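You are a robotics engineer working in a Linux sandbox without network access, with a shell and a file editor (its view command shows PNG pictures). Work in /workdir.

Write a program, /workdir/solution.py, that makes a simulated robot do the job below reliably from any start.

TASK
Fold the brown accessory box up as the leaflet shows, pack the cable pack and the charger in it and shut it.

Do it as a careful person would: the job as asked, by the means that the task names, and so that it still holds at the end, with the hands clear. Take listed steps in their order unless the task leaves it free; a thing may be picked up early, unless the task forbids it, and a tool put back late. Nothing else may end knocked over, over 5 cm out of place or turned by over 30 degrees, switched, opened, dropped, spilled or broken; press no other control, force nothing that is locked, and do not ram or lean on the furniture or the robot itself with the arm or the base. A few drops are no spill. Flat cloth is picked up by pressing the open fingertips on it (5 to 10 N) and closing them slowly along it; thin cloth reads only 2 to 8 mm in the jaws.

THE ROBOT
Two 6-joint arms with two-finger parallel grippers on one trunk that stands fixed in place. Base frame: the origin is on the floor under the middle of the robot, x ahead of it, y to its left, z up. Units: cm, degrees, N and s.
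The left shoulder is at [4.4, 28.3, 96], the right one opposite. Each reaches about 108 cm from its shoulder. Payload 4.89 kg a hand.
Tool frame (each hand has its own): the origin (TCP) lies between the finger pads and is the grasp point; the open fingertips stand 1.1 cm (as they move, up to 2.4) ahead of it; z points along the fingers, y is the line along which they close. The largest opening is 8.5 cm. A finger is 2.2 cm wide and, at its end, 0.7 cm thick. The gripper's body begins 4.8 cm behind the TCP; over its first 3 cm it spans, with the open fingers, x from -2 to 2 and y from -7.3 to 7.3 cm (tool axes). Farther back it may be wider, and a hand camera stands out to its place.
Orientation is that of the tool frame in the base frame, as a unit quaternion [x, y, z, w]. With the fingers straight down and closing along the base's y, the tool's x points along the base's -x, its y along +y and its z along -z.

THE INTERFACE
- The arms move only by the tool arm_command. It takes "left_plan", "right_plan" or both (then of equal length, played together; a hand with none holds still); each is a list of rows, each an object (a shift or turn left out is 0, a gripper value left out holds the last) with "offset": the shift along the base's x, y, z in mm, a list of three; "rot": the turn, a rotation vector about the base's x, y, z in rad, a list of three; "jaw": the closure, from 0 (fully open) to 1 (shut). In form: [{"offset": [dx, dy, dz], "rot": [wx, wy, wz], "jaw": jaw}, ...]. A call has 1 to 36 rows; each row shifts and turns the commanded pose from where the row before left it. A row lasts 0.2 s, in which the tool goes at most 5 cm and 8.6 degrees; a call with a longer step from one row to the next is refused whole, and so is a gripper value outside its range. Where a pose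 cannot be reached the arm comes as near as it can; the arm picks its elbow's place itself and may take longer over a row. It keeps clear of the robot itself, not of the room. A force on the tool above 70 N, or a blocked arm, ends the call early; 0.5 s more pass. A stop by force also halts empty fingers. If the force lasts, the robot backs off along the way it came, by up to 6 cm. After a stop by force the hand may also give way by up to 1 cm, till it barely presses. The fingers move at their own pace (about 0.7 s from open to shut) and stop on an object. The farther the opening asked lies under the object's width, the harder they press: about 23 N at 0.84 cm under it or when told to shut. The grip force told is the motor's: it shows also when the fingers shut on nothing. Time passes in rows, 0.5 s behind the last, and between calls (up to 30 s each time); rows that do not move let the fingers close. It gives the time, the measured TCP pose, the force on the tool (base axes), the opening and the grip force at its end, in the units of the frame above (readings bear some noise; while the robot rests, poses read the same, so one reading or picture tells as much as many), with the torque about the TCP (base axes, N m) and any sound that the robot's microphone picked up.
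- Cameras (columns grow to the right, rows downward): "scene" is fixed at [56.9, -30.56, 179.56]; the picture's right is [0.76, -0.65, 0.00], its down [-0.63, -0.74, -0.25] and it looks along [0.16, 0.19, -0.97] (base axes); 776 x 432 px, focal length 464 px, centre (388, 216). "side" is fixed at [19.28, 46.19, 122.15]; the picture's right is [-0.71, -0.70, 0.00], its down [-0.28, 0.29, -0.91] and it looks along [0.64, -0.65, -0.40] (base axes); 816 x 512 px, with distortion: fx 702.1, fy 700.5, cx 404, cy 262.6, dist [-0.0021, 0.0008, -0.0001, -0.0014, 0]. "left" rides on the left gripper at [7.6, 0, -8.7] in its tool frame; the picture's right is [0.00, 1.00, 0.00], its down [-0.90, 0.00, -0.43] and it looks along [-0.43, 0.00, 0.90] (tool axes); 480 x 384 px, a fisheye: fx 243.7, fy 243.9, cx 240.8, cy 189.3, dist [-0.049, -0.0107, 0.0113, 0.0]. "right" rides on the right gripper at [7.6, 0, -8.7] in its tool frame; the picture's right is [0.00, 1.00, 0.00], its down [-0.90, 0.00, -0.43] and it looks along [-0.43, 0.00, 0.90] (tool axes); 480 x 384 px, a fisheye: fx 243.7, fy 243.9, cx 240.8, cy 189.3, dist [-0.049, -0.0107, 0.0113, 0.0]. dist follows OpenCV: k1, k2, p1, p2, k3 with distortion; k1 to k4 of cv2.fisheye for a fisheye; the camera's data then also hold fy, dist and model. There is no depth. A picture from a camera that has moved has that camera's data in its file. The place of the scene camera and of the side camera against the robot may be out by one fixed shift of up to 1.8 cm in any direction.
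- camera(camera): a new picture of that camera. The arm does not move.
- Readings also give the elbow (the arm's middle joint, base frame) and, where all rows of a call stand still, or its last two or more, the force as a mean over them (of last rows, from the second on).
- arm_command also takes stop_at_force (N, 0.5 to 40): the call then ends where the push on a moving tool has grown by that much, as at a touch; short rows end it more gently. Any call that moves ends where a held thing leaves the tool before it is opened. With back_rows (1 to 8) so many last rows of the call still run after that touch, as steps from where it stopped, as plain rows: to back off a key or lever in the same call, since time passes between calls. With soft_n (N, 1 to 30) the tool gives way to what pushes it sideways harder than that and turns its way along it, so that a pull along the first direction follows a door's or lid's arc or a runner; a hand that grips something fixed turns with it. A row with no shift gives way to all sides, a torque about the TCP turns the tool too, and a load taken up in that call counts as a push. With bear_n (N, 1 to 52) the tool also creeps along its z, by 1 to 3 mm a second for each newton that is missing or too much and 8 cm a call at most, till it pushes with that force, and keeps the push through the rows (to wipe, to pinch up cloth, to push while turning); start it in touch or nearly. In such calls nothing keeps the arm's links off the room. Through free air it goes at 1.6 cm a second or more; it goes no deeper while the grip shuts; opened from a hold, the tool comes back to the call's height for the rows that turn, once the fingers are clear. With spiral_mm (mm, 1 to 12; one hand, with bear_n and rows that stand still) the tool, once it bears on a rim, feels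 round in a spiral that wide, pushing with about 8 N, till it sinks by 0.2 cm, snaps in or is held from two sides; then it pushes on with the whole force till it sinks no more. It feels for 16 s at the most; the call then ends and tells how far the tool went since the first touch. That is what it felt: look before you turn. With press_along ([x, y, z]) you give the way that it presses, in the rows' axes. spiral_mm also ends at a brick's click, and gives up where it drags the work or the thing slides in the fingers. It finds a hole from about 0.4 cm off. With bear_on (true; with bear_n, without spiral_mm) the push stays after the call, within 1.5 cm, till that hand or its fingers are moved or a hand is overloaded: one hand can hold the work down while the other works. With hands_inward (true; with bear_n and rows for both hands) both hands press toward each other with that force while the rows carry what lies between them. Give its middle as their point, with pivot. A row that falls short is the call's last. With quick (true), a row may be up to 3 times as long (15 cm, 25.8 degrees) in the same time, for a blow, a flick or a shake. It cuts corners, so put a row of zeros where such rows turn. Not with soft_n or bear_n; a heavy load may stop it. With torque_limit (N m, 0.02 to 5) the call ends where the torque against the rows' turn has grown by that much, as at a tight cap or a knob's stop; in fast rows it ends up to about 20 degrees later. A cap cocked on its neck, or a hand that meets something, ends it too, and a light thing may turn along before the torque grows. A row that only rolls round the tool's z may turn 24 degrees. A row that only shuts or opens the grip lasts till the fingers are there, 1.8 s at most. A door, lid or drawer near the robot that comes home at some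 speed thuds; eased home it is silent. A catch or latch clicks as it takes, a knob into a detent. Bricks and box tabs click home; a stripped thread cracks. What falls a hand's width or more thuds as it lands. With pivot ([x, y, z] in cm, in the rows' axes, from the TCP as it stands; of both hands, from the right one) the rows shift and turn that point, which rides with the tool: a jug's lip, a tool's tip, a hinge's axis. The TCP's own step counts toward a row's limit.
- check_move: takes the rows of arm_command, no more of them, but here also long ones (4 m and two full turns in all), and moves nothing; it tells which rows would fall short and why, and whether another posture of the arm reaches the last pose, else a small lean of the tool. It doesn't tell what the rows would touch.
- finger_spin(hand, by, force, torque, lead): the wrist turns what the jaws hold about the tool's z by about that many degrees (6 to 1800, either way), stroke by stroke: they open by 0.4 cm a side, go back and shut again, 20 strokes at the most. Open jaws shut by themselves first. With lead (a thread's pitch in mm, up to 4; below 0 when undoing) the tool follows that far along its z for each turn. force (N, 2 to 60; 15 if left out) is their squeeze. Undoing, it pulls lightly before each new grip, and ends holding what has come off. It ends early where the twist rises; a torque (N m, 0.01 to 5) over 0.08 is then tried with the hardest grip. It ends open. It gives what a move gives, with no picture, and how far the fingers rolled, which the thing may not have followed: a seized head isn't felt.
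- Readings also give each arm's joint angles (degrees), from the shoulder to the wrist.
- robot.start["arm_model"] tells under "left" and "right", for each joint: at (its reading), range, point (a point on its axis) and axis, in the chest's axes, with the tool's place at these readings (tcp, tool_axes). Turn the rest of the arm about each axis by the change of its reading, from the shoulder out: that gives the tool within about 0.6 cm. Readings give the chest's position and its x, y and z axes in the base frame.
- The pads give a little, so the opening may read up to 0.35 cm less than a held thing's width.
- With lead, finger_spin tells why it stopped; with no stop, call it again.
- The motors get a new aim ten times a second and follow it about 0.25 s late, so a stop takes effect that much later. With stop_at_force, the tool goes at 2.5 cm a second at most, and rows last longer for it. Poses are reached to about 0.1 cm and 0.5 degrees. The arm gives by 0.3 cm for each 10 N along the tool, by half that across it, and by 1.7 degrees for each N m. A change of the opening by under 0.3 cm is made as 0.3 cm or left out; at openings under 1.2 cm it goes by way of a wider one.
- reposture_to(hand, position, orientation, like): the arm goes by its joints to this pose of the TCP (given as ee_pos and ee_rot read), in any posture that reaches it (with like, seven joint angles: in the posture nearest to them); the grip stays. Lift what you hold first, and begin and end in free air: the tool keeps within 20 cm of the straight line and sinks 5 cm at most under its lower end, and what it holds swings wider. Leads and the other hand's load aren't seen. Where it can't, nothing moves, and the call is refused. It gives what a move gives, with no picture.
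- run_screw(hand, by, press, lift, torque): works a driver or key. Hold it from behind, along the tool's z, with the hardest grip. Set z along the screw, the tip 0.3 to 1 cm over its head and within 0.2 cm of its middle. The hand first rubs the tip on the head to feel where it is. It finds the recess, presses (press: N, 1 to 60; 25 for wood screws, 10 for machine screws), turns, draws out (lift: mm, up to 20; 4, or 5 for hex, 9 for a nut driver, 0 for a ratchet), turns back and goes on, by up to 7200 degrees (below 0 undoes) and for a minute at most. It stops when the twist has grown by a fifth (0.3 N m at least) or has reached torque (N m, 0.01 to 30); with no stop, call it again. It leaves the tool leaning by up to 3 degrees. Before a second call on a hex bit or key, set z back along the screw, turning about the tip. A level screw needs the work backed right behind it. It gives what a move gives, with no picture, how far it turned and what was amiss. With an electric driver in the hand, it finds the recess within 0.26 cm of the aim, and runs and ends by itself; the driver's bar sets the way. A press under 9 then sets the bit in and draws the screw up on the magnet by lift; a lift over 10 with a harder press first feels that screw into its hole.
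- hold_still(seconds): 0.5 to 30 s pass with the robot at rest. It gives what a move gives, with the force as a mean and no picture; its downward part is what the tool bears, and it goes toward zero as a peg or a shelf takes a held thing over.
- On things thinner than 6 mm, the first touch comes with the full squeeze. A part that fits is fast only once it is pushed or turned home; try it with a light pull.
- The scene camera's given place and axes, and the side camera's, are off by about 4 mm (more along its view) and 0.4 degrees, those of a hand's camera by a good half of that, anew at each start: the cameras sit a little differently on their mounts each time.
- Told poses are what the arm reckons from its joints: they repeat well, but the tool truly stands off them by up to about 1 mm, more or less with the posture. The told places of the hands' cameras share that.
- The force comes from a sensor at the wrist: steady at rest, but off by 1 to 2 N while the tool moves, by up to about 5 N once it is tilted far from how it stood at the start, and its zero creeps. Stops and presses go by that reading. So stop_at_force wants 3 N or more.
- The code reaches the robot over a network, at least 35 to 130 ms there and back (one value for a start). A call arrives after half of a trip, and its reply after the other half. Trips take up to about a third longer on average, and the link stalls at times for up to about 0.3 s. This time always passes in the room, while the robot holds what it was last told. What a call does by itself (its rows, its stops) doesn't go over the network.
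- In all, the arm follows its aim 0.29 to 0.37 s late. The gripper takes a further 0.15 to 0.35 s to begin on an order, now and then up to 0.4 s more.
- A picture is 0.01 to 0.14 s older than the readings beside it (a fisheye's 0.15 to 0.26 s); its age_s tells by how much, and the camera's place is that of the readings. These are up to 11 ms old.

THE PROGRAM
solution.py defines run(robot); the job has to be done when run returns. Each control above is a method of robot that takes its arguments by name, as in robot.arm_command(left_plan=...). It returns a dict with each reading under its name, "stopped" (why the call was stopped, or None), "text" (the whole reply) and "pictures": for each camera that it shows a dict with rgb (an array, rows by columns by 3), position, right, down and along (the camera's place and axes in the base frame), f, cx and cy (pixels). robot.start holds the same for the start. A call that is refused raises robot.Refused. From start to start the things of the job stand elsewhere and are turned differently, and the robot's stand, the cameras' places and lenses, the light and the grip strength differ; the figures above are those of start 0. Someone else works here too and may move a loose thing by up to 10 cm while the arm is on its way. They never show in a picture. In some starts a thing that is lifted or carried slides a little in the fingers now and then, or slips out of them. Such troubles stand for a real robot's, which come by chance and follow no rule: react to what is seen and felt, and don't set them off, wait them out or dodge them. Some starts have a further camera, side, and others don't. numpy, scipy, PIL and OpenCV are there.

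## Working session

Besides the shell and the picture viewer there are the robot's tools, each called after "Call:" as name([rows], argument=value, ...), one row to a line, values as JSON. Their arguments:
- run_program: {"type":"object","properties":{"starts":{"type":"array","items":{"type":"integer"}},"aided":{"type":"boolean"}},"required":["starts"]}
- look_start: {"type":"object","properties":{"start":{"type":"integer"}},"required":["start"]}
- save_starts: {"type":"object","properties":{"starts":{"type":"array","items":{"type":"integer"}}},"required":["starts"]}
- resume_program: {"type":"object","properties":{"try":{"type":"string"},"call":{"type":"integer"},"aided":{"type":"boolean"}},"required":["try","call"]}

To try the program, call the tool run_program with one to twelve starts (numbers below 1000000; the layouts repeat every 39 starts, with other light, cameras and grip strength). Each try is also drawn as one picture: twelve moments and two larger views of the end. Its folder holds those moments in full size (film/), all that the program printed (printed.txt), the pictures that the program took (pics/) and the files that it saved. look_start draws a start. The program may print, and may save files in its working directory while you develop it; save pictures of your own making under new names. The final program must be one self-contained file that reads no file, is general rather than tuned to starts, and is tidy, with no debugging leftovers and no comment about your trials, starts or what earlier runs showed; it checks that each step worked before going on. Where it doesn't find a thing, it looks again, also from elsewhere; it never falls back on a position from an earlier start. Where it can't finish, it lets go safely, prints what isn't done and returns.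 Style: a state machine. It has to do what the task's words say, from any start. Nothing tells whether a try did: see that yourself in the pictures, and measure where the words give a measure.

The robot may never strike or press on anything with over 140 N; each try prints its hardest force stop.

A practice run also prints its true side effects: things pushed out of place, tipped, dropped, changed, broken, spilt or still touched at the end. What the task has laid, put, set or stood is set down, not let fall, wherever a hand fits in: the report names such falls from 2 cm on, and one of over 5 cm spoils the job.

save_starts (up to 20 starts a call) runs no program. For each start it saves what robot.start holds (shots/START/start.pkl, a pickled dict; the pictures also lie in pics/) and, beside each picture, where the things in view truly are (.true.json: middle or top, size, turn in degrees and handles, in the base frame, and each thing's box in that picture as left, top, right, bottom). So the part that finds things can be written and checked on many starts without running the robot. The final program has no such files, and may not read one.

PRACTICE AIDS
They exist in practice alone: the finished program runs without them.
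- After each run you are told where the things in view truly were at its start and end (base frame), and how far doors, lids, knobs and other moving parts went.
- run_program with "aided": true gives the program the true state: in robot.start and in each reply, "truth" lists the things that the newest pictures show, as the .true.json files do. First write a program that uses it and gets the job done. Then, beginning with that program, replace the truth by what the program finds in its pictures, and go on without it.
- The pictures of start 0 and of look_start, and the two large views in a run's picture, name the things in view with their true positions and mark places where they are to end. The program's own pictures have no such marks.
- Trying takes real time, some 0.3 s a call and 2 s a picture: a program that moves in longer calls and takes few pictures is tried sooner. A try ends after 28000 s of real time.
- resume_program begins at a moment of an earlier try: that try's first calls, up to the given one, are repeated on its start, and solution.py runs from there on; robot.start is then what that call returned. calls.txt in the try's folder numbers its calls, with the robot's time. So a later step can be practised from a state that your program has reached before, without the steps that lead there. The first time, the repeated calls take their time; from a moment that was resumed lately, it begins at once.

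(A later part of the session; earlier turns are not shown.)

```bash
cd /workdir && ls runs/052_start137 | head -30; cat runs/052_start137/log.txt | cut -c1-200 | head -120
```

```text
calls.txt
film
film.png
log.txt
look003.pkl
look006.pkl
look009.pkl
look012.pkl
look014.pkl
look024.pkl
look026.pkl
look036.pkl
look040.pkl
look050.pkl
look060.pkl
look064.pkl
look074.pkl
look077.pkl
look081.pkl
look096.pkl
look100.pkl
look115.pkl
look119.pkl
look132.pkl
look135.pkl
look139.pkl
look150.pkl
look154.pkl
look165.pkl
look169.pkl
1 2.1 step/survey/overlook/travel_both  L(65.9,25.0,110.0) F-0,-0,0 w8.5 R(66.0,-35.0,110.0) F-0,-1,-0 w8.5  
4 7.2 step/survey/overlook/travel_both  L(-3.0,9.0,19.0) F0,0,-0 w8.5 R(-3.0,-16.1,19.0) F-0,-0,0 w8.5  
7 11.0 step/survey/overlook/travel_both  L(1.2,11.7,21.0) F-0,0,-0 w8.5 R(2.5,-10.5,21.0) F-0,-0,-0 w8.5  
10 12.7 look/look/overlook/travel_both  L(1.3,11.7,21.0) F-0,-0,-0 w8.5 R(2.5,-10.5,21.0) F-0,-0,-0 w8.5  
12 12.7 look 75.8,-19.7,8 s0.95 
13 15.8 carry/sight/reach_over/travel_both  L(3.6,35.3,10.0) F0,0,0 w8.5 R(-11.7,-13.3,24.0) F0,0,0 w8.5  
15 17.4 put_aside/carry/travel  L(3.6,35.1,10.0) F0,-0,0 w6.5 rF0,0,0  
16 18.9 put_aside/carry/lower  L(3.6,35.1,3.0) F0,0,1 w6.5 rF0,0,-0  
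17 20.8 put_aside/carry/lower  L(3.6,35.1,0.2) F-0,0,0 w6.5 rF0,0,0  
18 23.4 put_aside/carry/grip  L(3.6,35.1,0.2) F0,0,1 w4.4 rF0,0,-0  
19 25.7 put_aside/carry/set_down  L(-9.0,44.9,3.2) F0,-0,-0 w4.4 rF0,0,0  
20 28.3 d_sides/prepare/put_aside/carry/set_down  L(-9.0,44.8,0.3) F-0,0,1 w4.4 rF0,-0,-0  
21 30.0 put_aside/carry/grip  L(-9.0,44.8,0.3) F-0,0,0 w5.5 rF0,-0,-0  
22 33.7 look/look/overlook/travel_both  L(1.2,11.7,21.0) F0,1,-0 w8.5 R(2.5,-10.5,21.0) F-0,-0,-0 w8.5  
24 33.7 look 75.8,-19.7,8 s0.95 
25 38.0 carry/sight/reach_over/travel_both  L(-12.2,24.4,10.1) F0,0,0 w8.5 R(-11.7,-13.3,24.0) F0,0,-0 w8.5  
27 39.6 put_aside/carry/travel  L(-12.3,24.6,10.0) F0,-0,0 w6.3 rF0,-0,-0  
28 41.1 put_aside/carry/lower  L(-12.2,24.6,3.3) F0,0,0 w6.3 rF0,-0,-0  
29 43.2 put_aside/carry/lower  L(-12.3,24.6,0.3) F0,-0,0 w6.3 rF0,-0,-0  
30 45.8 put_aside/carry/grip  L(-12.3,24.6,0.3) F0,-0,1 w4.4 rF0,-0,-0  
31 49.1 put_aside/carry/set_down  L(2.9,43.2,3.2) F-0,0,-0 w4.4 rF0,0,0  
32 51.6 d_sides/prepare/put_aside/carry/set_down  L(2.9,43.2,0.3) F0,-1,0 w4.4 rF0,-0,0  
33 53.2 put_aside/carry/grip  L(2.9,43.2,0.3) F0,-0,0 w5.4 rF0,-0,0  
34 56.9 look/look/overlook/travel_both  L(1.2,11.7,21.0) F-0,0,0 w8.5 R(2.5,-10.6,21.0) F0,0,-0 w8.5  
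36 56.9 look 75.8,-19.7,8 s0.95 
37 61.1 hold/hold/hold/travel_both  L(-0.0,3.6,10.0) F1,1,1 w0.0 R(2.5,-12.4,20.0) F0,0,1 w8.5  
38 62.9 hold/hold/hold  L(-0.0,3.6,1.8) F1,1,1 w0.0 rF0,0,0  
39 64.8 hold/hold/hold  L(-0.0,3.6,0.6) F1,-1,30 w0.0 rF0,0,1  
40 64.8 held 75.8,-19.7,8  
41 67.7 crease/lift/travel  lF0,-1,30 R(-17.4,-4.0,10.0) F0,-0,-0 w2.0  
42 69.2 fold_sides/crease/lift  lF0,-1,30 R(-17.3,-4.0,1.0) F-0,-0,0 w2.0  
43 70.3 fold_sides/crease/lift  lF1,-1,30 R(-17.3,-4.0,0.0) F0,-0,0 w2.0  
44 73.6 fold_sides/crease/lift  lF1,-1,30 R(-15.4,-4.0,3.4) F-9,-1,2 w2.0  
45 77.9 step/fold_sides/crease  lF2,-1,29 R(-7.6,-4.0,2.2) F-11,-1,15 w2.0  
46 83.4 step/fold_sides/crease/let_back  lF2,-1,29 rF-6,-1,8  
47 86.9 fold_sides/crease/let_back  lF1,2,32 R(-15.3,-4.0,10.8) F0,-0,-1 w2.0  
48 93.8 look/look/overlook/travel_both  L(1.2,11.7,21.0) F0,-0,1 w8.5 R(2.5,-10.5,21.0) F0,0,-0 w8.5  
50 93.8 look 75.9,-19.7,8 s0.96 ns93
51 96.8 prepare/slide_box/travel  L(-6.0,44.5,21.0) F0,0,0 w8.5 rF0,0,-0  
52 100.1 slide_box/drag/travel  lF0,-0,0 R(-10.1,0.0,10.0) F0,-0,-0 w4.0  
53 101.2 slide_box/drag/lower  lF0,-0,0 R(-10.1,0.0,6.5) F0,0,-0 w4.0  
54 103.7 slide_box/drag/lower  lF0,-0,0 R(-10.1,0.0,2.3) F0,-0,0 w4.0  
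55 105.6 slide_box/drag/grip  lF-0,0,0 R(-10.1,0.0,2.3) F-0,-0,0 w0.3  
56 111.9 prepare/slide_box/drag  lF0,-0,0 R(-20.0,16.1,2.3) F-0,-0,0 w0.3  
57 113.6 slide_box/drag/grip  lF0,-0,0 R(-20.0,16.1,2.3) F-0,-0,-0 w3.5  
58 118.3 look/look/overlook/travel_both  L(2.5,10.5,21.0) F-0,0,0 w8.5 R(2.5,-10.5,21.0) F-0,-0,-0 w8.5  
60 118.3 look 64.1,-6.5,-0 s0.92 ns92
61 122.7 hold/hold/hold/travel_both  L(-0.0,3.6,10.0) F1,1,1 w0.0 R(2.5,-12.4,20.0) F-0,0,-0 w8.5  
62 124.4 hold/hold/hold  L(0.0,3.6,1.8) F1,1,1 w0.0 rF0,0,0  
63 126.1 hold/hold/hold  L(-0.0,3.6,0.6) F0,1,31 w0.0 rF-0,0,0  
64 126.1 held 64.1,-6.5,-0  
65 128.0 crease/lift/travel  lF0,-0,32 R(17.3,-3.9,10.1) F-0,0,0 w2.0  
66 129.7 fold_sides/crease/lift  lF1,0,31 R(17.3,-4.0,1.1) F-0,-0,0 w2.0  
67 130.8 fold_sides/crease/lift  lF1,0,32 R(17.3,-3.9,0.1) F0,-0,0 w2.0  
68 134.1 fold_sides/crease/lift  lF0,1,31 R(15.3,-4.0,3.4) F7,-1,0 w2.0  
69 138.4 step/fold_sides/crease  lF1,0,31 R(7.7,-4.0,2.5) F7,-1,16 w2.0  
70 143.9 step/fold_sides/crease/let_back  lF1,0,31 rF2,-0,8  
71 147.4 fold_sides/crease/let_back  lF0,0,31 R(15.3,-4.0,10.8) F-0,-0,-0 w2.0  
72 152.0 look/look/overlook/travel_both  L(2.5,10.5,21.0) F0,-0,0 w8.5 R(2.5,-10.5,21.0) F-0,0,0 w8.5  
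74 152.0 look 64.0,-6.5,-0 s0.93 fs91 ns92
75 154.3 look/look/overlook/travel_both  L(2.5,10.5,21.0) F-0,-0,0 w8.5 R(2.6,-10.5,21.0) F-0,0,0 w8.5  
77 154.3 look 64.1,-6.5,-0 s0.93 fs91 ns92 ffe-33 nfe-39 fbe-31 nbe-38
78 160.5 hold/hold/hold/travel_both  L(0.0,3.0,10.0) F1,1,1 w0.0 R(2.5,-13.0,20.0) F0,0,-0 w8.5  
79 162.2 hold/hold/hold  L(-0.0,3.0,1.7) F2,1,1 w0.0 rF-0,0,-0  
80 163.9 hold/hold/hold  L(-0.0,3.0,0.6) F-2,1,32 w0.0 rF-0,0,-0  
81 163.9 held 64.1,-6.5,-0  
82 167.5 fold_ears/crease_ear/travel  lF-2,2,32 R(14.6,-8.3,8.6) F0,-0,0 w0.0  
83 168.8 fold_ears/crease_ear/lower  lF-2,1,32 R(14.6,-8.3,6.3) F-0,0,0 w0.0  
84 171.3 fold_ears/crease_ear/lower  lF-2,1,32 R(14.6,-8.3,2.3) F0,-0,0 w0.0  
85 177.1 step/fold_ears/crease_ear  lF-2,1,31 R(6.5,-5.2,2.3) F-0,-0,0 w0.0  
86 182.6 step/fold_ears/crease_ear  lF-1,2,32 rF-0,-0,-0  
87 185.3 step/fold_ears/crease_ear  lF-1,1,31 R(7.1,-11.2,8.5) F0,-0,-0 w0.0  
88 187.3 fold_ears/crease_ear/travel  lF-1,2,32 R(-14.6,-8.1,8.5) F0,0,0 w0.0  
89 188.4 fold_ears/crease_ear/lower  lF-1,1,32 R(-14.7,-8.1,6.2) F-0,-0,0 w0.0  
90 190.9 fold_ears/crease_ear/lower  lF-1,1,32 R(-14.7,-8.1,2.2) F-0,0,0 w0.0  
91 195.8 step/fold_ears/crease_ear  lF-1,1,32 R(-6.4,-5.1,2.3) F0,-1,0 w0.0  
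92 201.4 step/fold_ears/crease_ear  lF-1,1,31 rF-0,-1,0  
93 204.1 step/fold_ears/crease_ear  lF-0,2,31 R(-7.1,-11.2,8.5) F-0,-0,0 w0.0  
94 209.5 look/look/overlook/travel_both  L(2.5,10.5,21.0) F0,-0,0 w8.5 R(2.5,-10.5,21.1) F-0,-0,-0 w8.5  
96 209.5 look 64.1,-6.5,-0 s0.94 fs84 ns87 ffe-33 nfe-39 fbe83 nbe82
97 216.1 hold/hold/hold/travel_both  L(2.5,13.0,20.0) F0,-0,0 w8.5 R(-0.0,-3.0,10.1) F0,0,-0 w0.0  
98 217.8 hold/hold/hold  lF0,-0,0 R(-0.0,-3.0,1.7) F0,0,-0 w0.0  
99 219.6 hold/hold/hold  lF0,0,0 R(-0.0,-3.0,0.7) F-3,0,30 w0.0  
100 219.6 held 64.0,-6.5,-0  
101 223.4 fold_ears/crease_ear/travel  L(14.6,8.2,8.5) F0,0,1 w0.0 rF-3,1,33  
102 224.5 fold_ears/crease_ear/lower  L(14.6,8.2,6.2) F0,0,1 w0.0 rF-3,1,33  
103 228.0 fold_ears/crease_ear/lower  L(14.7,8.1,2.2) F1,-0,1 w0.0 rF-3,1,33  
104 232.9 step/fold_ears/crease_ear  L(6.4,5.1,2.2) F-0,1,0 w0.0 rF-3,1,33  
105 238.4 step/fold_ears/crease_ear  lF-0,1,1 rF-3,1,33  
106 241.1 step/fold_ears/crease_ear  L(7.0,11.1,8.5) F0,0,-0 w0.0 rF-2,1,32  
107 243.2 fold_ears/crease_ear/travel  L(-14.7,8.1,8.4) F0,-0,0 w0.0 rF-2,1,33  
108 244.3 fold_ears/crease_ear/lower  L(-14.7,8.1,6.2) F0,0,1 w0.0 rF-2,1,33  
109 246.8 fold_ears/crease_ear/lower  L(-14.7,8.0,2.2) F0,0,1 w0.0 rF-2,1,33  
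110 251.7 step/fold_ears/crease_ear  L(-6.4,5.1,2.2) F1,1,1 w0.0 rF-2,1,33  
111 257.3 step/fold_ears/crease_ear  lF0,1,0 rF-2,1,33  
112 260.0 step/fold_ears/crease_ear  L(-7.1,11.1,8.5) F-0,0,0 w0.0 rF-2,0,32  
113 265.4 look/look/overlook/travel_both  L(2.5,10.5,21.0) F-0,0,0 w8.5 R(2.5,-10.5,21.1) F-0,-0,-0 w8.5  
115 265.4 look 64.1,-6.5,-0 s0.96 fs85 ns87 ffe84 nfe83 fbe82 nbe84
116 272.4 hold/hold/hold/travel_both  L(2.5,13.0,20.0) F-0,0,0 w8.5 R(0.0,-3.0,10.0) F0,0,-0 w0.0  
117 274.2 hold/hold/hold  lF-0,-0,0 R(0.0,-3.0,1.8) F0,0,-0 w0.0  
118 275.9 hold/hold/hold  lF-0,-0,1 R(0.0,-3.0,0.7) F-3,0,30 w0.0  
119 275.9 held 64.1,-6.5,-0  
120 280.5 fold_ears/square_side/travel  L(-13.5,4.0,8.5) F0,1,0 w0.0 rF-3,0,30  
121 281.6 fold_ears/square_side/lower  L(-13.5,4.0,6.2) F-0,1,1 w0.0 rF-3,1,30  
122 283.3 fold_ears/square_side/lower  L(-13.5,4.0,4.0) F0,0,1 w0.0 rF-3,0,30  
123 286.0 step/fold_ears/square_side  L(-11.4,4.0,4.1) F-5,0,1 w0.0 rF-2,0,30  
124 287.3 step/fold_ears/square_side  L(-13.5,4.0,4.0) F0,0,0 w0.0 rF-3,0,30  
125 289.9 fold_ears/square_side/travel  L(13.5,4.0,8.5) F-0,0,-0 w0.0 rF-3,0,30  
126 291.0 fold_ears/square_side/lower  L(13.5,4.0,6.2) F-0,0,1 w0.0 rF-3,0,30  
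127 292.7 fold_ears/square_side/lower  L(13.5,4.0,4.0) F-0,-0,1 w0.0 rF-3,0,30  
128 295.4 step/fold_ears/square_side  L(11.4,4.0,4.0) F3,-0,0 w0.0 rF-3,1,30  
129 296.7 step/fold_ears/square_side  L(13.5,4.0,4.0) F-0,0,0 w0.0 rF-2,0,30  
130 301.2 look/look/overlook/travel_both  L(2.6,10.5,21.0) F0,-0,-0 w8.5 R(2.5,-10.5,21.0) F-0,0,0 w8.5  
132 301.2 look 64.1,-6.5,-0 s0.96 fs92 ns94 ffe83 nfe84 fbe82 nbe82
133 307.2 look/look/overlook/travel_both  L(2.5,10.5,21.0) F0,-0,0 w8.5 R(2.5,-10.5,21.0) F-0,0,0 w8.5  
135 307.2 look 64.1,-6.5,-0 s0.96 
136 313.7 hold/hold/hold/travel_both  L(2.5,13.0,20.0) F-0,-0,0 w8.5 R(-0.0,-3.0,10.1) F0,-0,-0 w0.0  
137 315.4 hold/hold/hold  lF-0,-0,0 R(-0.0,-3.0,1.8) F0,-0,0 w0.0  
138 317.1 hold/hold/hold  lF-0,-0,0 R(-0.0,-3.0,0.7) F-4,0,33 w0.0  
139 317.1 held 64.1,-6.5,-0  
```

```bash
cd /workdir && cat src/a_geo.py src/b_arms.py
```

```text
"""Folds the brown accessory box, packs the cable pack and the charger and shuts the lid.

Lengths are in cm, angles in degrees, forces in N. The box frame has its origin on the table under
the middle of the box's floor, v toward the front wall, u across the box and z up.
"""
from collections import Counter, defaultdict, namedtuple
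from dataclasses import dataclass, field, replace

import cv2
import numpy as np
from scipy import ndimage
from scipy.spatial.transform import Rotation

LEFT, RIGHT = HANDS = ("left", "right")
SIGN = {LEFT: 1, RIGHT: -1}
OTHER = {LEFT: RIGHT, RIGHT: LEFT}
TABLE_Z = 74.0
UP = np.array([0.0, 0.0, 1.0])


class Fault(Exception):
    """A step did not go as planned and may be tried again."""


class GiveUp(Exception):
    """The job cannot be finished."""


# ---------------------------------------------------------------------------------- geometry

def sind(angle):
    return np.sin(np.radians(angle))


def cosd(angle):
    return np.cos(np.radians(angle))


def bearing(vector):
    return np.degrees(np.arctan2(vector[1], vector[0]))


def wrapped(angle, period=360):
    return (angle + period / 2) % period - period / 2


def rx(angle):
    return Rotation.from_rotvec([np.radians(angle), 0, 0])


def ry(angle):
    return Rotation.from_rotvec([0, np.radians(angle), 0])


def rz(angle):
    return Rotation.from_rotvec([0, 0, np.radians(angle)])


def slope(angle):
    """The direction in the box's v-z plane that lies this far above +v."""
    return np.array([0.0, cosd(angle), sind(angle)])


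def mirrored(half):
    return half + [(-u, v) for u, v in reversed(half)]


@dataclass
class Frame:
    """A place and a turn on the table."""
    x: float = 0.0
    y: float = 0.0
    yaw: float = 0.0

    @property
    def origin(self):
        return np.array([self.x, self.y, TABLE_Z])

    def to_base(self, points):
        return self.origin + rz(self.yaw).apply(np.array(points, float))

    def from_base(self, points):
        return rz(-self.yaw).apply(points - self.origin)

    def rectangle(self, length, width):
        return self.to_base([(a * length / 2, b * width / 2, 0) for a in (-1, 1) for b in (-1, 1)])

    def distance(self, other):
        return np.hypot(self.x - other.x, self.y - other.y)


CARD = 0.3
WALL_HEIGHT = 5.62
BLANK_MIDDLE = (0.0, -6.85, 0.0)
Panel = namedtuple("Panel", "parent hinge outward outline")
SIDE = {1: "far side", -1: "near side"}
WING = {1: "far wing", -1: "near wing"}
EAR = {(1, 1): "far front ear", (-1, 1): "near front ear",
       (1, -1): "far back ear", (-1, -1): "near back ear"}


def cut_panels():
    """The panels of the blank as it lies flat, each after the one that it hangs on."""
    panels = {"floor": Panel(None, None, None, mirrored([(10.15, -8.15), (10.15, 8.15)]))}
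    for name, parent, half in (
            ("front", "floor", [(10.25, 8.15), (10.25, 13.47)]),
            ("top", "front", [(10.25, 13.47), (10.25, 14.13)]),
            ("inner", "top", [(9.85, 14.13), (9.6, 19.25)]),
            ("back", "floor", [(10.15, -8.15), (10.15, -13.45)]),
            ("lid", "back", [(9.7, -13.45), (9.7, -28.76)]),
            ("flap", "lid", [(9.2, -28.76), (8.1, -33.3)])):
        v = half[0][1]
        panels[name] = Panel(parent, (0, v), (0, np.sign(v)), mirrored(half))
    side = [(10.15, -7.81), (15.47, -7.81), (15.47, 7.81), (10.15, 7.81)]
    ear = [(10.5, 7.81), (15.3, 7.81), (15.3, 11.7), (14.3, 13.8), (10.5, 13.8)]
    wing = [(9.7, -14.25), (10.95, -14.65), (12.2, -15.7), (13.2, -17.3), (14.25, -19.2),
            (14.25, -26.5), (9.7, -28.2)]
    for s in (1, -1):
        panels[SIDE[s]] = Panel("floor", (s * 10.15, 0), (s, 0), [(s * u, v) for u, v in side])
        panels[WING[s]] = Panel("lid", (s * 9.7, 0), (s, 0), [(s * u, v) for u, v in wing])
        for t in (1, -1):
            panels[EAR[s, t]] = Panel(SIDE[s], (0, t * 7.81), (0, t), [(s * u, t * v) for u, v in ear])
    return panels


PANELS = cut_panels()


def folded(name, points, angles):
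    """Where points of a flat panel (z = 0 on its outer face) come to lie at these crease angles."""
    points = np.array(points, float)
    while name != "floor":
        panel = PANELS[name]
        angle = angles.get(name, 0.0)
        if angle:
            hinge, outward = np.array([*panel.hinge, CARD / 2]), np.array([*panel.outward, 0.0])
            out, high = ((points - hinge) @ outward)[..., None], ((points - hinge) @ UP)[..., None]
            cos, sin = cosd(angle) - 1, sind(angle)
            points = points + (out * cos - high * sin) * outward + (out * sin + high * cos) * UP
        name = panel.parent
    return points


def prism(outline, low, high):
    return np.array([(u, v, z) for z in (low, high) for u, v in outline], float)


@dataclass
class Box(Frame):
    angles: dict = field(default_factory=lambda: dict.fromkeys(PANELS, 0.0))

    def solid(self, name):
        return self.to_base(folded(name, prism(PANELS[name].outline, 0, CARD), self.angles))

    def solids(self):
        return [self.solid(name) for name in PANELS]

    def bent(self, angles):
        return replace(self, angles={**self.angles, **angles})

    def placed(self, middle, yaw):
        """The box with the middle of its blank at this place."""
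        x, y = middle[:2] - rz(yaw).apply(BLANK_MIDDLE)[:2]
        return replace(self, x=x, y=y, yaw=yaw)


@dataclass
class Item(Frame):
    """A thing to pack; its length lies along its yaw."""
    name: str = ""
    colour: str = ""
    size: tuple = ()
    foot: float = 0.0
    flat: bool = True

    @property
    def top(self):
        return self.foot + self.size[2]

    def footprint(self):
        return self.rectangle(*self.size[:2])


ITEMS = (Item(name="cable pack", colour="blue", size=(10.5, 4.5, 2.0)),
         Item(name="charger", colour="white", size=(6.6, 4.4, 2.3)))
PACKED = {"cable pack": (-2.6, -0.4, 90), "charger": (4.2, -0.3, 180)}


# -------------------------------------------------------------------------------------- arms

# Points on the shut fingers, in the tool frame: the tip's middle and its two long edges.
TIP = np.array([0.0, 0.0, 2.4])
TOE = np.array([-1.1, 0.0, 2.4])
HEEL = np.array([1.1, 0.0, 2.4])
# Balls (x, y, z, radius) round the fingers, their links, the camera and the wrist.
HAND_BALLS = np.array([(0, 0, 0.5, 2), (0, 4.6, -3, 3.3), (0, -4.6, -3, 3.3), (8, 0, -7.5, 3),
                       (0, 0, -9, 5.5), (0, 0, -16, 5), (0, 0, -24, 6.5)])
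WIDE_OPEN = 8.5
STRETCH_LIMIT = 79.5
ROW_TIME = 0.2
CLEAR_HEIGHT = 10.0
Aim = namedtuple("Aim", "tip rotation opening")


def tip_length(opening):
    """How far the fingertips stand ahead of the TCP."""
    return np.sqrt(5.75 ** 2 - (3.7 - (WIDE_OPEN - opening) / 2) ** 2) - 3.33


def tool(azimuth, lean=0.0):
    """Fingers down, the camera toward this azimuth, the wrist leaning toward +v."""
    return rx(-lean) * rz(azimuth - 180) * ry(180)


def attitude(rotation):
    """A tool rotation as its tilt (a level rotation vector) and its camera's azimuth."""
    axis = np.cross(-UP, rotation.apply(UP))
    size = np.linalg.norm(axis)
    tilt = axis * np.arcsin(min(size, 1.0)) / max(size, 1e-9)
    level = Rotation.from_rotvec(-tilt) * rotation
    return np.array([*np.degrees(tilt[:2]), bearing(level.apply([1.0, 0, 0])) % 360])


def from_attitude(values):
    return Rotation.from_rotvec(np.radians([values[0], values[1], 0])) * tool(values[2])


def shoulder(hand):
    return np.array([6.0, SIGN[hand] * 42.0, 96.0])


def arm_joints(hand, tip, rotation):
    """A point on each joint's axis, with that axis, and how far the arm is stretched."""
    along, base, offset = rotation.apply(UP), shoulder(hand), -SIGN[hand] * 13.4
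    wrist = tip - 26.6 * along
    turn = bearing(wrist - base) - np.degrees(np.arcsin(offset / np.hypot(*(wrist - base)[:2])))
    ahead, across = rz(turn).as_matrix().T[:2]
    link = np.cross(along, across)
    link /= np.linalg.norm(link)
    forearm_end = wrist - 10 * link - offset * across
    span = forearm_end - base
    stretch = np.linalg.norm(span)
    bend = np.arccos(min(1.0, (42.5 ** 2 + stretch ** 2 - 39.2 ** 2) / (2 * 42.5 * stretch)))
    rise = np.arctan2(span[2], span @ ahead) + bend
    elbow = base + 42.5 * (np.cos(rise) * ahead + np.sin(rise) * UP)
    return [(base, UP), (base, across), (elbow, across)], stretch


def in_reach(hand, tip, rotation):
    return arm_joints(hand, tip, rotation)[1] <= STRETCH_LIMIT


def aim(hand, frame, at, rotation, point=TIP, force=(0, 0, 0), opening=None):
    """Sets a point of the fingers at a place in a frame, so deep that it pushes with this force.

    Where the arm would not reach, the wrist leans toward the shoulder."""
    turn, target = rz(frame.yaw), frame.to_base(at)
    hinge = np.cross(UP, shoulder(hand) - target)
    for lean in range(21):
        leaning = Rotation.from_rotvec(hinge / np.linalg.norm(hinge) * np.radians(lean)) * turn * rotation
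        tip = target + leaning.apply(TIP - point)
        joints, stretch = arm_joints(hand, tip, leaning)
        if stretch <= STRETCH_LIMIT:
            levers = np.array([np.cross(axis, tip - place) for place, axis in joints])
            compliance = levers.T @ np.diag([2.2e-6, 2.9e-6, 2.0e-6]) @ levers + 0.0316 * np.eye(3)
            return Aim(tip + compliance @ turn.apply(np.array(force, float)), leaning, opening)
    raise Fault(f"a place is out of the {hand} hand's reach")


def vantage(hand, frame, at, azimuth):
    """The open, upright hand at a place, or as near to it as the arm reaches."""
    tip, rotation = frame.to_base(at), tool(frame.yaw + azimuth)
    while not in_reach(hand, tip, rotation):
        tip[:2] += 0.01 * (shoulder(hand) - tip)[:2]
    return Aim(tip, rotation, WIDE_OPEN)


def gap(first, second):
    """The room between two hands."""
    centres = [place.tip + place.rotation.apply(HAND_BALLS[:, :3] - TIP) for place in (first, second)]
    radii = HAND_BALLS[:, 3]
    return np.min(np.linalg.norm(centres[0][:, None] - centres[1], axis=2) - radii[:, None] - radii)


class Arms:
    """Turns aims into rows and keeps track of what the hands were last told."""

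    def __init__(self, robot):
        self.robot = robot
        self.reading = robot.start
        self.told = {}
        self.clicks = 0
        self.resync()

    def measured(self, hand):
        rotation = Rotation.from_quat(self.reading[f"{hand}_ee_rot"])
        return Aim(np.array(self.reading[f"{hand}_ee_pos"]) + rotation.apply(TIP), rotation, None)

    def force(self, hand):
        return np.array(self.reading[f"{hand}_ft_force"])

    def opening(self, hand):
        return self.reading[f"{hand}_grip_width"]

    def grips(self, hand):
        return self.reading[f"{hand}_finger_force"] > 5 and self.opening(hand) > 0.15

    def resync(self):
        self.told = {hand: self.measured(hand) for hand in HANDS}

    def true_up(self, *hands):
        """Corrects the record of hands that rest in free air by their readings."""
        for hand in hands:
            measured, told = self.measured(hand), self.told[hand]
            turn = np.degrees((measured.rotation * told.rotation.inv()).magnitude())
            if np.linalg.norm(measured.tip - told.tip) > 0.15 or turn > 0.7:
                self.told[hand] = measured

    def wait(self, seconds):
        self.reading = self.robot.hold_still(seconds=seconds)

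    def samples(self, paths, speed):
        """The aims of the hands at the end of each row."""
        last, samples = dict(self.told), []
        for index in range(max(map(len, paths.values()))):
            goals = {hand: path[min(index, len(path) - 1)] for hand, path in paths.items()}
            legs, count = {}, 1
            for hand, goal in goals.items():
                begin = attitude(last[hand].rotation)
                shift, turn = goal.tip - last[hand].tip, attitude(goal.rotation) - begin
                legs[hand] = (last[hand].tip, shift, begin, turn)
                count = max(count, int(np.ceil(np.linalg.norm(shift) / (speed * ROW_TIME))),
                            int(np.ceil(np.linalg.norm(turn) / np.clip(3 * speed, 4, 7.5))))
            for part in np.arange(1, count + 1) / count:
                samples.append({hand: Aim(tip + part * shift, from_attitude(begin + part * turn), goals[hand].opening)
                                for hand, (tip, shift, begin, turn) in legs.items()})
            last.update(goals)
        return samples

    def row(self, hand, goal):
        """The next row toward a goal, rounded as the robot rounds it so that no error builds up."""
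        last = self.told[hand]
        turn = (goal.rotation * last.rotation.inv()).as_rotvec().round(4)
        rotation = Rotation.from_rotvec(turn) * last.rotation
        swung = last.tip - last.rotation.apply(TIP) + rotation.apply(TIP)
        offset = (10 * (goal.tip - swung)).round(1)
        self.told[hand] = Aim(swung + offset / 10, rotation, None)
        row = {"offset": offset.tolist(), "rot": turn.tolist()}
        if goal.opening is not None:
            row["jaw"] = float(np.clip(1 - goal.opening / WIDE_OPEN, 0, 1))
        return row

    def send(self, samples, **options):
        """Plays one call; returns why it ended early, or None."""
        plans = {f"{hand}_plan": [self.row(hand, sample[hand]) for sample in samples] for hand in samples[0]}
        self.reading = self.robot.arm_command(**plans, **options)
        text = self.reading["text"]
        self.clicks += sum(line.count("click") for line in text.splitlines() if line.startswith("heard"))
        strayed = any(np.linalg.norm(self.measured(hand).tip - self.told[hand].tip) > 3 for hand in samples[0])
        stop = self.reading["stopped"] or ("the arm fell short" if strayed or "out of reach" in text else None)
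        if stop:
            self.resync()
        return stop

    def attempt(self, paths, speed=20.0, rest=0, **options):
        """Moves the hands along their paths; returns why that ended early, or None."""
        idle = {hand: [self.told[hand]] for hand in HANDS if hand not in paths}
        samples = self.samples(paths, speed)
        samples += samples[-1:] * rest
        for first in range(0, len(samples), 36):
            stop = self.send(samples[first:first + 36], **options)
            if stop:
                # A stop also ends the push of a hand that holds the box down.
                if any(np.linalg.norm(path[0].tip - self.told[hand].tip) > 0.3 for hand, path in idle.items()):
                    self.send(self.samples(idle, 10.0))
                return stop
        return None

    def together(self, paths, **options):
        stop = self.attempt(paths, **options)
        if stop:
            raise Fault(stop)

    def move(self, hand, *path, **options):
        self.together({hand: path}, **options)

    def shifted(self, hand, shift):
        return self.told[hand]._replace(tip=self.told[hand].tip + shift)

    def at_height(self, hand, height):
        return self.shifted(hand, UP * (TABLE_Z + height - self.told[hand].tip[2]))

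    def grip(self, hand, opening):
        self.move(hand, self.told[hand]._replace(opening=opening), rest=2)

    def route(self, hand, goal, height=CLEAR_HEIGHT):
        """A path that rises, crosses at a safe height and ends above the goal, or at it if it is higher."""
        above = goal._replace(tip=np.array([*goal.tip[:2], max(goal.tip[2], TABLE_Z + height)]))
        low = self.told[hand].tip[2] < TABLE_Z + height - 0.5
        return [self.at_height(hand, height), above] if low else [above]

    def travel(self, hand, goal, height=CLEAR_HEIGHT):
        self.move(hand, *self.route(hand, goal, height))

    def travel_both(self, goals, height=CLEAR_HEIGHT):
        """Brings both hands above their goals: at once, or in the order that keeps them farther apart."""
        def room(paths):
            return min(3.0, *(gap(*sample.values()) for sample in self.samples(paths, 10)))

        routes = {hand: self.route(hand, goals[hand], height) for hand in HANDS}
        in_turn = [{hand: routes[hand], other: [self.told[other]] * len(routes[hand]) + routes[other]}
                   for hand, other in OTHER.items()]
        self.together(max([routes, *in_turn], key=room), rest=2)
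        self.true_up(*HANDS)

    def lower(self, hand, goal, guarded_from):
        """Comes down on the goal from above, feeling its way below the given height."""
        brink = goal._replace(tip=np.array([*goal.tip[:2], TABLE_Z + guarded_from]))
        self.move(hand, brink, speed=10)
        self.move(hand, goal, speed=2.5, stop_at_force=6)
```

```bash
cd /workdir && cat src/c_eyes.py
```

```text
# ------------------------------------------------------------------------------------- vision

CARD_TINT = 0.55
FLUTE_PITCH = 0.77
Outline = namedtuple("Outline", "ends parts pixels normals")


class Plan:
    """A raster over the table; rows run along x and columns along y."""

    def __init__(self, centre, half_size, step):
        self.low, self.step = np.subtract(centre[:2], half_size), step
        self.shape = tuple(int(2 * half / step) + 1 for half in half_size)

    def points(self, height):
        xy = self.low + self.step * np.moveaxis(np.indices(self.shape), 0, -1)
        return np.dstack([xy, np.full(self.shape, TABLE_Z + height)])

    def cells(self, points):
        return (points[..., :2] - self.low) / self.step

    def fill(self, clouds):
        """The union of the convex hulls of these sets of points."""
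        mask = np.zeros(self.shape, np.uint8)
        for cloud in clouds:
            corners = np.round(16 * self.cells(cloud)[:, ::-1]).astype(np.int32)
            cv2.fillConvexPoly(mask, cv2.convexHull(corners), 1, shift=4)
        return mask


class View:
    """A picture as maps whose steps do not depend on the light, with its camera.

    The mount is the camera's shift and turn, in its own axes, from where it is said to be."""

    def __init__(self, name, picture, mount):
        self.name, self.picture, self.mount = name, picture, mount
        self.axes = np.array([picture["right"], picture["down"], picture["along"]])
        colour = np.log(cv2.GaussianBlur(picture["rgb"].astype(np.float32), (0, 0), 0.7) + 10)
        self.light, self.white = colour.mean(axis=2), colour.min(axis=2)
        self.blue = colour[..., 2] - colour[..., 0]
        self.brown = -self.blue / CARD_TINT

    @property
    def position(self):
        return self.picture["position"] + self.mount[:3] @ self.axes

    def project(self, points):
        axes = Rotation.from_rotvec(np.radians(self.mount[3:])).as_matrix() @ self.axes
        local = (points - self.position) @ axes.T
        flat, depth = local[..., :2], local[..., 2:]
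        if self.picture.get("model") == "fisheye":
            radius = np.linalg.norm(flat, axis=-1, keepdims=True) + 1e-9
            angle = np.minimum(np.arctan2(radius, depth), 1.5)
            flat = flat * angle * np.polyval([*self.picture["dist"][::-1], 1], angle ** 2) / radius
        else:
            flat = flat / np.maximum(depth, 1e-3)
        focal = (self.picture["f"], self.picture.get("fy", self.picture["f"]))
        return flat * focal + (self.picture["cx"] - 0.5, self.picture["cy"] - 0.5)

    def shows(self, pixels):
        size = np.array(self.brown.shape[::-1])
        inside = np.all((pixels > 2) & (pixels < size - 3), axis=-1)
        if self.picture.get("model") == "fisheye":
            inside &= np.linalg.norm(pixels - size / 2, axis=-1) < size[0] / 2
        return inside

    @staticmethod
    def sample(image, pixels):
        return ndimage.map_coordinates(image, [pixels[..., 1], pixels[..., 0]], order=1, mode="nearest")

    def shadow(self, points):
        """The places on the table that these points hide."""
        eye = self.position
        return eye + (points - eye) * (eye[2] - TABLE_Z) / np.maximum(eye[2] - points[:, 2:], 3)

    def outline(self, box):
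        """Places along the box's outline: each a part of the way between two corners, with its pixel and normal."""
        solids = box.solids()
        corners, shadows = np.concatenate(solids), [self.shadow(solid) for solid in solids]
        hulls = [first + cv2.convexHull(shadow[:, :2].astype(np.float32), returnPoints=False)
                 for first, shadow in zip(np.cumsum([0, *map(len, solids)]), shadows)]
        ends = np.concatenate([np.hstack([hull, np.roll(hull, -1)]) for hull in hulls])
        counts = np.rint(np.linalg.norm(corners[ends[:, 1]] - corners[ends[:, 0]], axis=1) / 0.5).astype(int)
        ends = np.repeat(ends, counts, axis=0)
        parts = np.concatenate([(np.arange(count) + 0.5) / count for count in counts])
        points, onward = between(corners, ends, parts), between(corners, ends, parts + 0.01)
        pixels, shadow = self.project(points), self.shadow(points)
        plan = Plan(box.to_base(BLANK_MIDDLE), (36, 36), 0.125)
        beyond = plan.cells(shadow[:, :2] + 0.4 * square_to(self.shadow(onward) - shadow))
        free = self.shows(pixels) & (ndimage.map_coordinates(plan.fill(shadows), beyond.T, order=0) == 0)
        return Outline(ends[free], parts[free], pixels[free], square_to(pixels[free] - self.project(onward[free])))

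    def contrast(self, outline, shifts=(0.0,)):
        """How much browner the picture is inside the outline than outside, for each outward shift."""
        def brown(offset):
            away = (np.array(shifts) + offset)[:, None]
            return self.sample(self.brown, outline.pixels[:, None] + outline.normals[:, None] * away)

        return brown(-1.5) - brown(1.5)

    def edges_near(self, box, reach):
        """The outline, moved on to the card's edges that lie within reach pixels of it."""
        outline, shifts = self.outline(box), np.arange(-reach, reach + 0.1, 0.25)
        contrast = ndimage.gaussian_filter1d(self.contrast(outline, shifts), 2, mode="nearest")
        shift = shifts[contrast.argmax(axis=1)]
        found = (contrast.max(axis=1) > 0.3) & (abs(shift) < reach)
        outline = outline._replace(pixels=outline.pixels + shift[:, None] * outline.normals)
        return Outline(*(values[found] for values in outline))


def between(corners, ends, parts):
    return corners[ends[:, 0]] + parts[:, None] * (corners[ends[:, 1]] - corners[ends[:, 0]])


def square_to(vectors):
    normals = vectors[:, [1, 0]] * (1, -1)
    return normals / (np.linalg.norm(normals, axis=1, keepdims=True) + 1e-12)


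def contrasts(views, box):
    return np.concatenate([view.contrast(view.outline(box)) for view in views])


def support(views, box):
    """The part of the box's outline that lies on an edge of the card."""
    found = contrasts(views, box) > 0.3
    return found.sum() / max(len(found), 100)


def evidence(views, box):
    """What speaks for this outline, less what speaks against it."""
    return np.sum(np.clip(contrasts(views, box), 0, 0.8) - 0.3)


def fit_box(views, box, reaches, tune_mounts=False):
    """Fits the box's place and the angles of its bent panels to the card's outline in the pictures."""
    bent = [name for name in PANELS if box.angles[name] and name not in ("top", "inner")]
    mounts = list({view.name: view.mount for view in views}.values()) if tune_mounts else []
    begin = values = np.concatenate([[box.x, box.y, box.yaw], [box.angles[name] for name in bent], *mounts])
    stiffness = np.array([0, 0, 0] + [0.3] * len(bent) + [3.0] * 6 * len(mounts))

    def apply(values):
        for mount, value in zip(mounts, values[3 + len(bent):].reshape(-1, 6)):
            mount[:] = value
        return Box(*values[:3], {**box.angles, **dict(zip(bent, values[3:]))})

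    def misses(values, targets):
        corners = np.concatenate(apply(values).solids())
        return np.concatenate([((view.project(between(corners, ends, parts)) - pixels) * normals).sum(axis=1)
                               for view, (ends, parts, pixels, normals) in zip(views, targets)])

    for reach in reaches:
        targets = [view.edges_near(apply(values), reach) for view in views]
        miss = misses(values, targets)
        slopes = np.array([(misses(values + nudge, targets) - miss) / 0.01 for nudge in 0.01 * np.eye(len(values))])
        change = np.zeros(len(values))
        for scale in np.geomspace(reach, reach / 5, 6):
            weighted = slopes / (1 + ((miss + change @ slopes) / scale) ** 2)
            change = np.linalg.solve(weighted @ slopes.T + np.diag(stiffness ** 2 + 0.1),
                                     stiffness ** 2 * (begin - values) - weighted @ miss)
        values = values + change
    return apply(values)


def search_box(views, box, turns):
    """Slides the box's outline over the whole table at each of these turns and keeps the best match."""
    plan, stencil = Plan((76, -12), (36, 56), 0.5), Plan(box.to_base(BLANK_MIDDLE), (34, 34), 0.5)
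    maps = []
    for view in views:
        pixels = view.project(plan.points(CARD))
        brown = view.sample(view.brown, pixels)
        brown = np.clip(brown - np.percentile(brown[view.shows(pixels)], 35), 0, 1)
        maps.append(ndimage.gaussian_filter(brown, 1) - ndimage.gaussian_filter(brown, 5))
    matches = []
    for turn in turns:
        turned = box.placed(box.to_base(BLANK_MIDDLE), box.yaw + turn)
        masks = [stencil.fill(map(view.shadow, turned.solids())).astype(np.float32) for view in views]
        score = sum(cv2.filter2D(edges, -1, mask, borderType=cv2.BORDER_CONSTANT) for edges, mask in zip(maps, masks))
        cell = np.unravel_index(score.argmax(), score.shape)
        matches.append((score.max(), box.placed(plan.low + plan.step * np.array(cell), turned.yaw)))
    return fit_box(views, max(matches, key=lambda match: match[0])[1], (12, 8, 5, 3, 3))


def locate_box(views, box):
    """The box near where it was, or wherever else it is clearly seen better."""
    near = fit_box(views, box, (10, 6, 3))
    if support(views, near) > 0.85:
        return near
    elsewhere = search_box(views, box, range(-60, 61, 4))
    return elsewhere if support(views, elsewhere) > support(views, near) + 0.1 else near


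def fluting(views, box, name):
    """How plainly the card's flutes show along those cut edges of a panel that face upward."""
    corners = np.array([(u, v, CARD / 2) for u, v in PANELS[name].outline])
    corners = box.to_base(folded(name, corners, box.angles))
    total = 0.0
    for begin, end in zip(corners, np.roll(corners, -1, axis=0)):
        length = np.linalg.norm(end - begin)
        along, outward = (end - begin) / length, begin - corners.mean(axis=0)
        outward -= (outward @ along) * along
        if outward[2] > 0.6 * np.linalg.norm(outward):
            points = begin + np.arange(0, length, FLUTE_PITCH / 4)[:, None] * along
            for view in views:
                light = view.sample(view.light, view.project(points))
                steps = light[2:] - light[:-2]
                total += np.tanh(-steps[2:] * steps[:-2] / 0.01).sum()
    return total


def measure_panel(views, box, name):
    """Finds a panel's angle by the outline that it gives and by the flutes in its cut edge."""
    def score(angle):
        bent = box.bent({name: angle})
        return fluting(views, bent, name) + evidence(views, bent)

    low, high = (-72, 130) if name in EAR.values() else (0, 121)
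    guess = max(range(low, high, 3), key=score)
    angle = max(range(max(low, guess - 2), guess + 3), key=score)
    return box.bent({name: float(angle) if abs(angle) > 4 else 0.0})


def long_lines(views, points, ignored):
    """The rows of a raster of points on the table along which all pictures show a long line."""
    strengths = []
    for view in views:
        pixels = view.project(points)
        unseen = ignored | ~view.shows(pixels)
        steps = [ndimage.gaussian_filter(view.sample(image, pixels), (1.5, 10), order=(1, 0))
                 for image in (view.light, view.blue)]
        strength = np.ma.median(np.ma.array(np.hypot(*steps), mask=unseen), axis=1)
        strengths.append(np.ma.masked_where(unseen.mean(axis=1) > 0.75, strength))
    strength = np.ma.log(np.ma.array(strengths) + 1e-4).mean(axis=0).filled(-9)
    return points[(strength == ndimage.maximum_filter1d(strength, 5)) & (strength > np.log(0.007)), 0]


def find_table_edge(views, box):
    """The x of the table's front edge: the last long line before the blank."""
    plan, nearest = Plan((60, -10), (21, 52), 0.25), np.concatenate(box.solids())[:, 0].min()
    blank = ndimage.binary_dilation(plan.fill(box.solids()), iterations=6)
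    return max((x for x, _, _ in long_lines(views, plan.points(0), blank) if x < nearest + 5), default=nearest)


def find_table_end(view, edge, things):
    """The y of the table's left end: the first long line beyond the things that lie on it."""
    plan, farthest = Plan((edge + 14, 40), (12, 30), 0.25), np.concatenate(things)[:, 1].max()
    covered = ndimage.binary_dilation(plan.fill(things), iterations=14)
    lines = long_lines([view], plan.points(0).swapaxes(0, 1), covered.T)
    return min((y for _, y, _ in lines if y > farthest + 3), default=np.inf)


def match_item(view, item, contour):
    """The item placed on a patch that is seen at the level of its top, and how badly it fits there."""
    middle, sizes, yaw = cv2.minAreaRect(contour)
    unfilled = 1 - cv2.contourArea(contour) / np.prod(sizes)
    frame = Frame(*middle, yaw + 90 * (sizes[0] < sizes[1]))
    eye, top = frame.from_base(view.position), np.array(item.size[:2])
    flanks = np.maximum(abs(eye[:2]) - top / 2, 0) * item.size[2] / eye[2] * (item.colour != "white")
    x, y, _ = frame.to_base([*(-np.sign(eye[:2]) * flanks / 2), 0])
    misfit = abs(sorted(sizes, reverse=True) - top - flanks).sum() + 5 * unfilled
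    return misfit, replace(item, x=x, y=y, yaw=frame.yaw, flat=True)


def patches(view, item, plan):
    """The outlines, at all levels of the item's colour, of whole patches about as large as its faces."""
    image = view.sample(getattr(view, item.colour), view.project(plan.points(item.top)))
    for level in np.arange(np.percentile(image, 5), image.max(), 0.04):
        for contour in cv2.findContours((image > level).astype(np.uint8), cv2.RETR_LIST, cv2.CHAIN_APPROX_SIMPLE)[0]:
            cells = contour[:, 0, ::-1]
            if (0.3 < -cv2.contourArea(contour, True) * plan.step ** 2 / np.prod(item.size[:2]) < 1.6
                    and cells.min() > 0 and np.all(cells + 1 < plan.shape)):
                yield (plan.low + plan.step * cells).astype(np.float32)


def spot_items(view, item, plan):
    """The places, best first, where the picture steadily shows the item lying flat."""
    matches = sorted((match_item(view, item, patch) for patch in patches(view, item, plan)), key=lambda match: match[0])
    good = [found for misfit, found in matches if misfit < 2]
    return [found for found in good if sum(found.distance(other) < 1 for other in good) >= 4]


def find_item(views, item, plan):
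    """The item where most pictures agree on it, as the first of them shows it; None if none does."""
    found = [patch for view in views for patch in spot_items(view, item, plan)]
    votes = [sum(patch.distance(other) < 3.5 for other in found) for patch in found]
    return found[np.argmax(votes)] if found else None


def glimpse_item(views, item, plan):
    """The item, however it leans or stands, where two cameras' rays to its colour meet; or None."""
    rays = [np.array([[*cv2.minAreaRect(patch)[0], TABLE_Z + item.top] for patch in patches(view, item, plan)])
            .reshape(-1, 3) - view.position for view in views]
    best, found = 10.0, None
    for height in np.arange(0.5, 8, 0.25):
        first, second = (view.position + ray * (TABLE_Z + height - view.position[2]) / ray[:, 2:]
                         for view, ray in zip(views, rays))
        for point in first:
            votes = np.prod([np.exp(-np.sum((points - point) ** 2, axis=1)).sum() for points in (first, second)])
            if votes > best:
                best, found = votes, replace(item, x=point[0], y=point[1], foot=height - item.size[2], flat=False)
    return found


class Eyes:
    def __init__(self, robot):
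        self.robot = robot
        self.mounts = defaultdict(lambda: np.zeros(6))

    def take(self, *names):
        return [View(name, self.robot.camera(camera=name)["pictures"][name], self.mounts[name]) for name in names]
```

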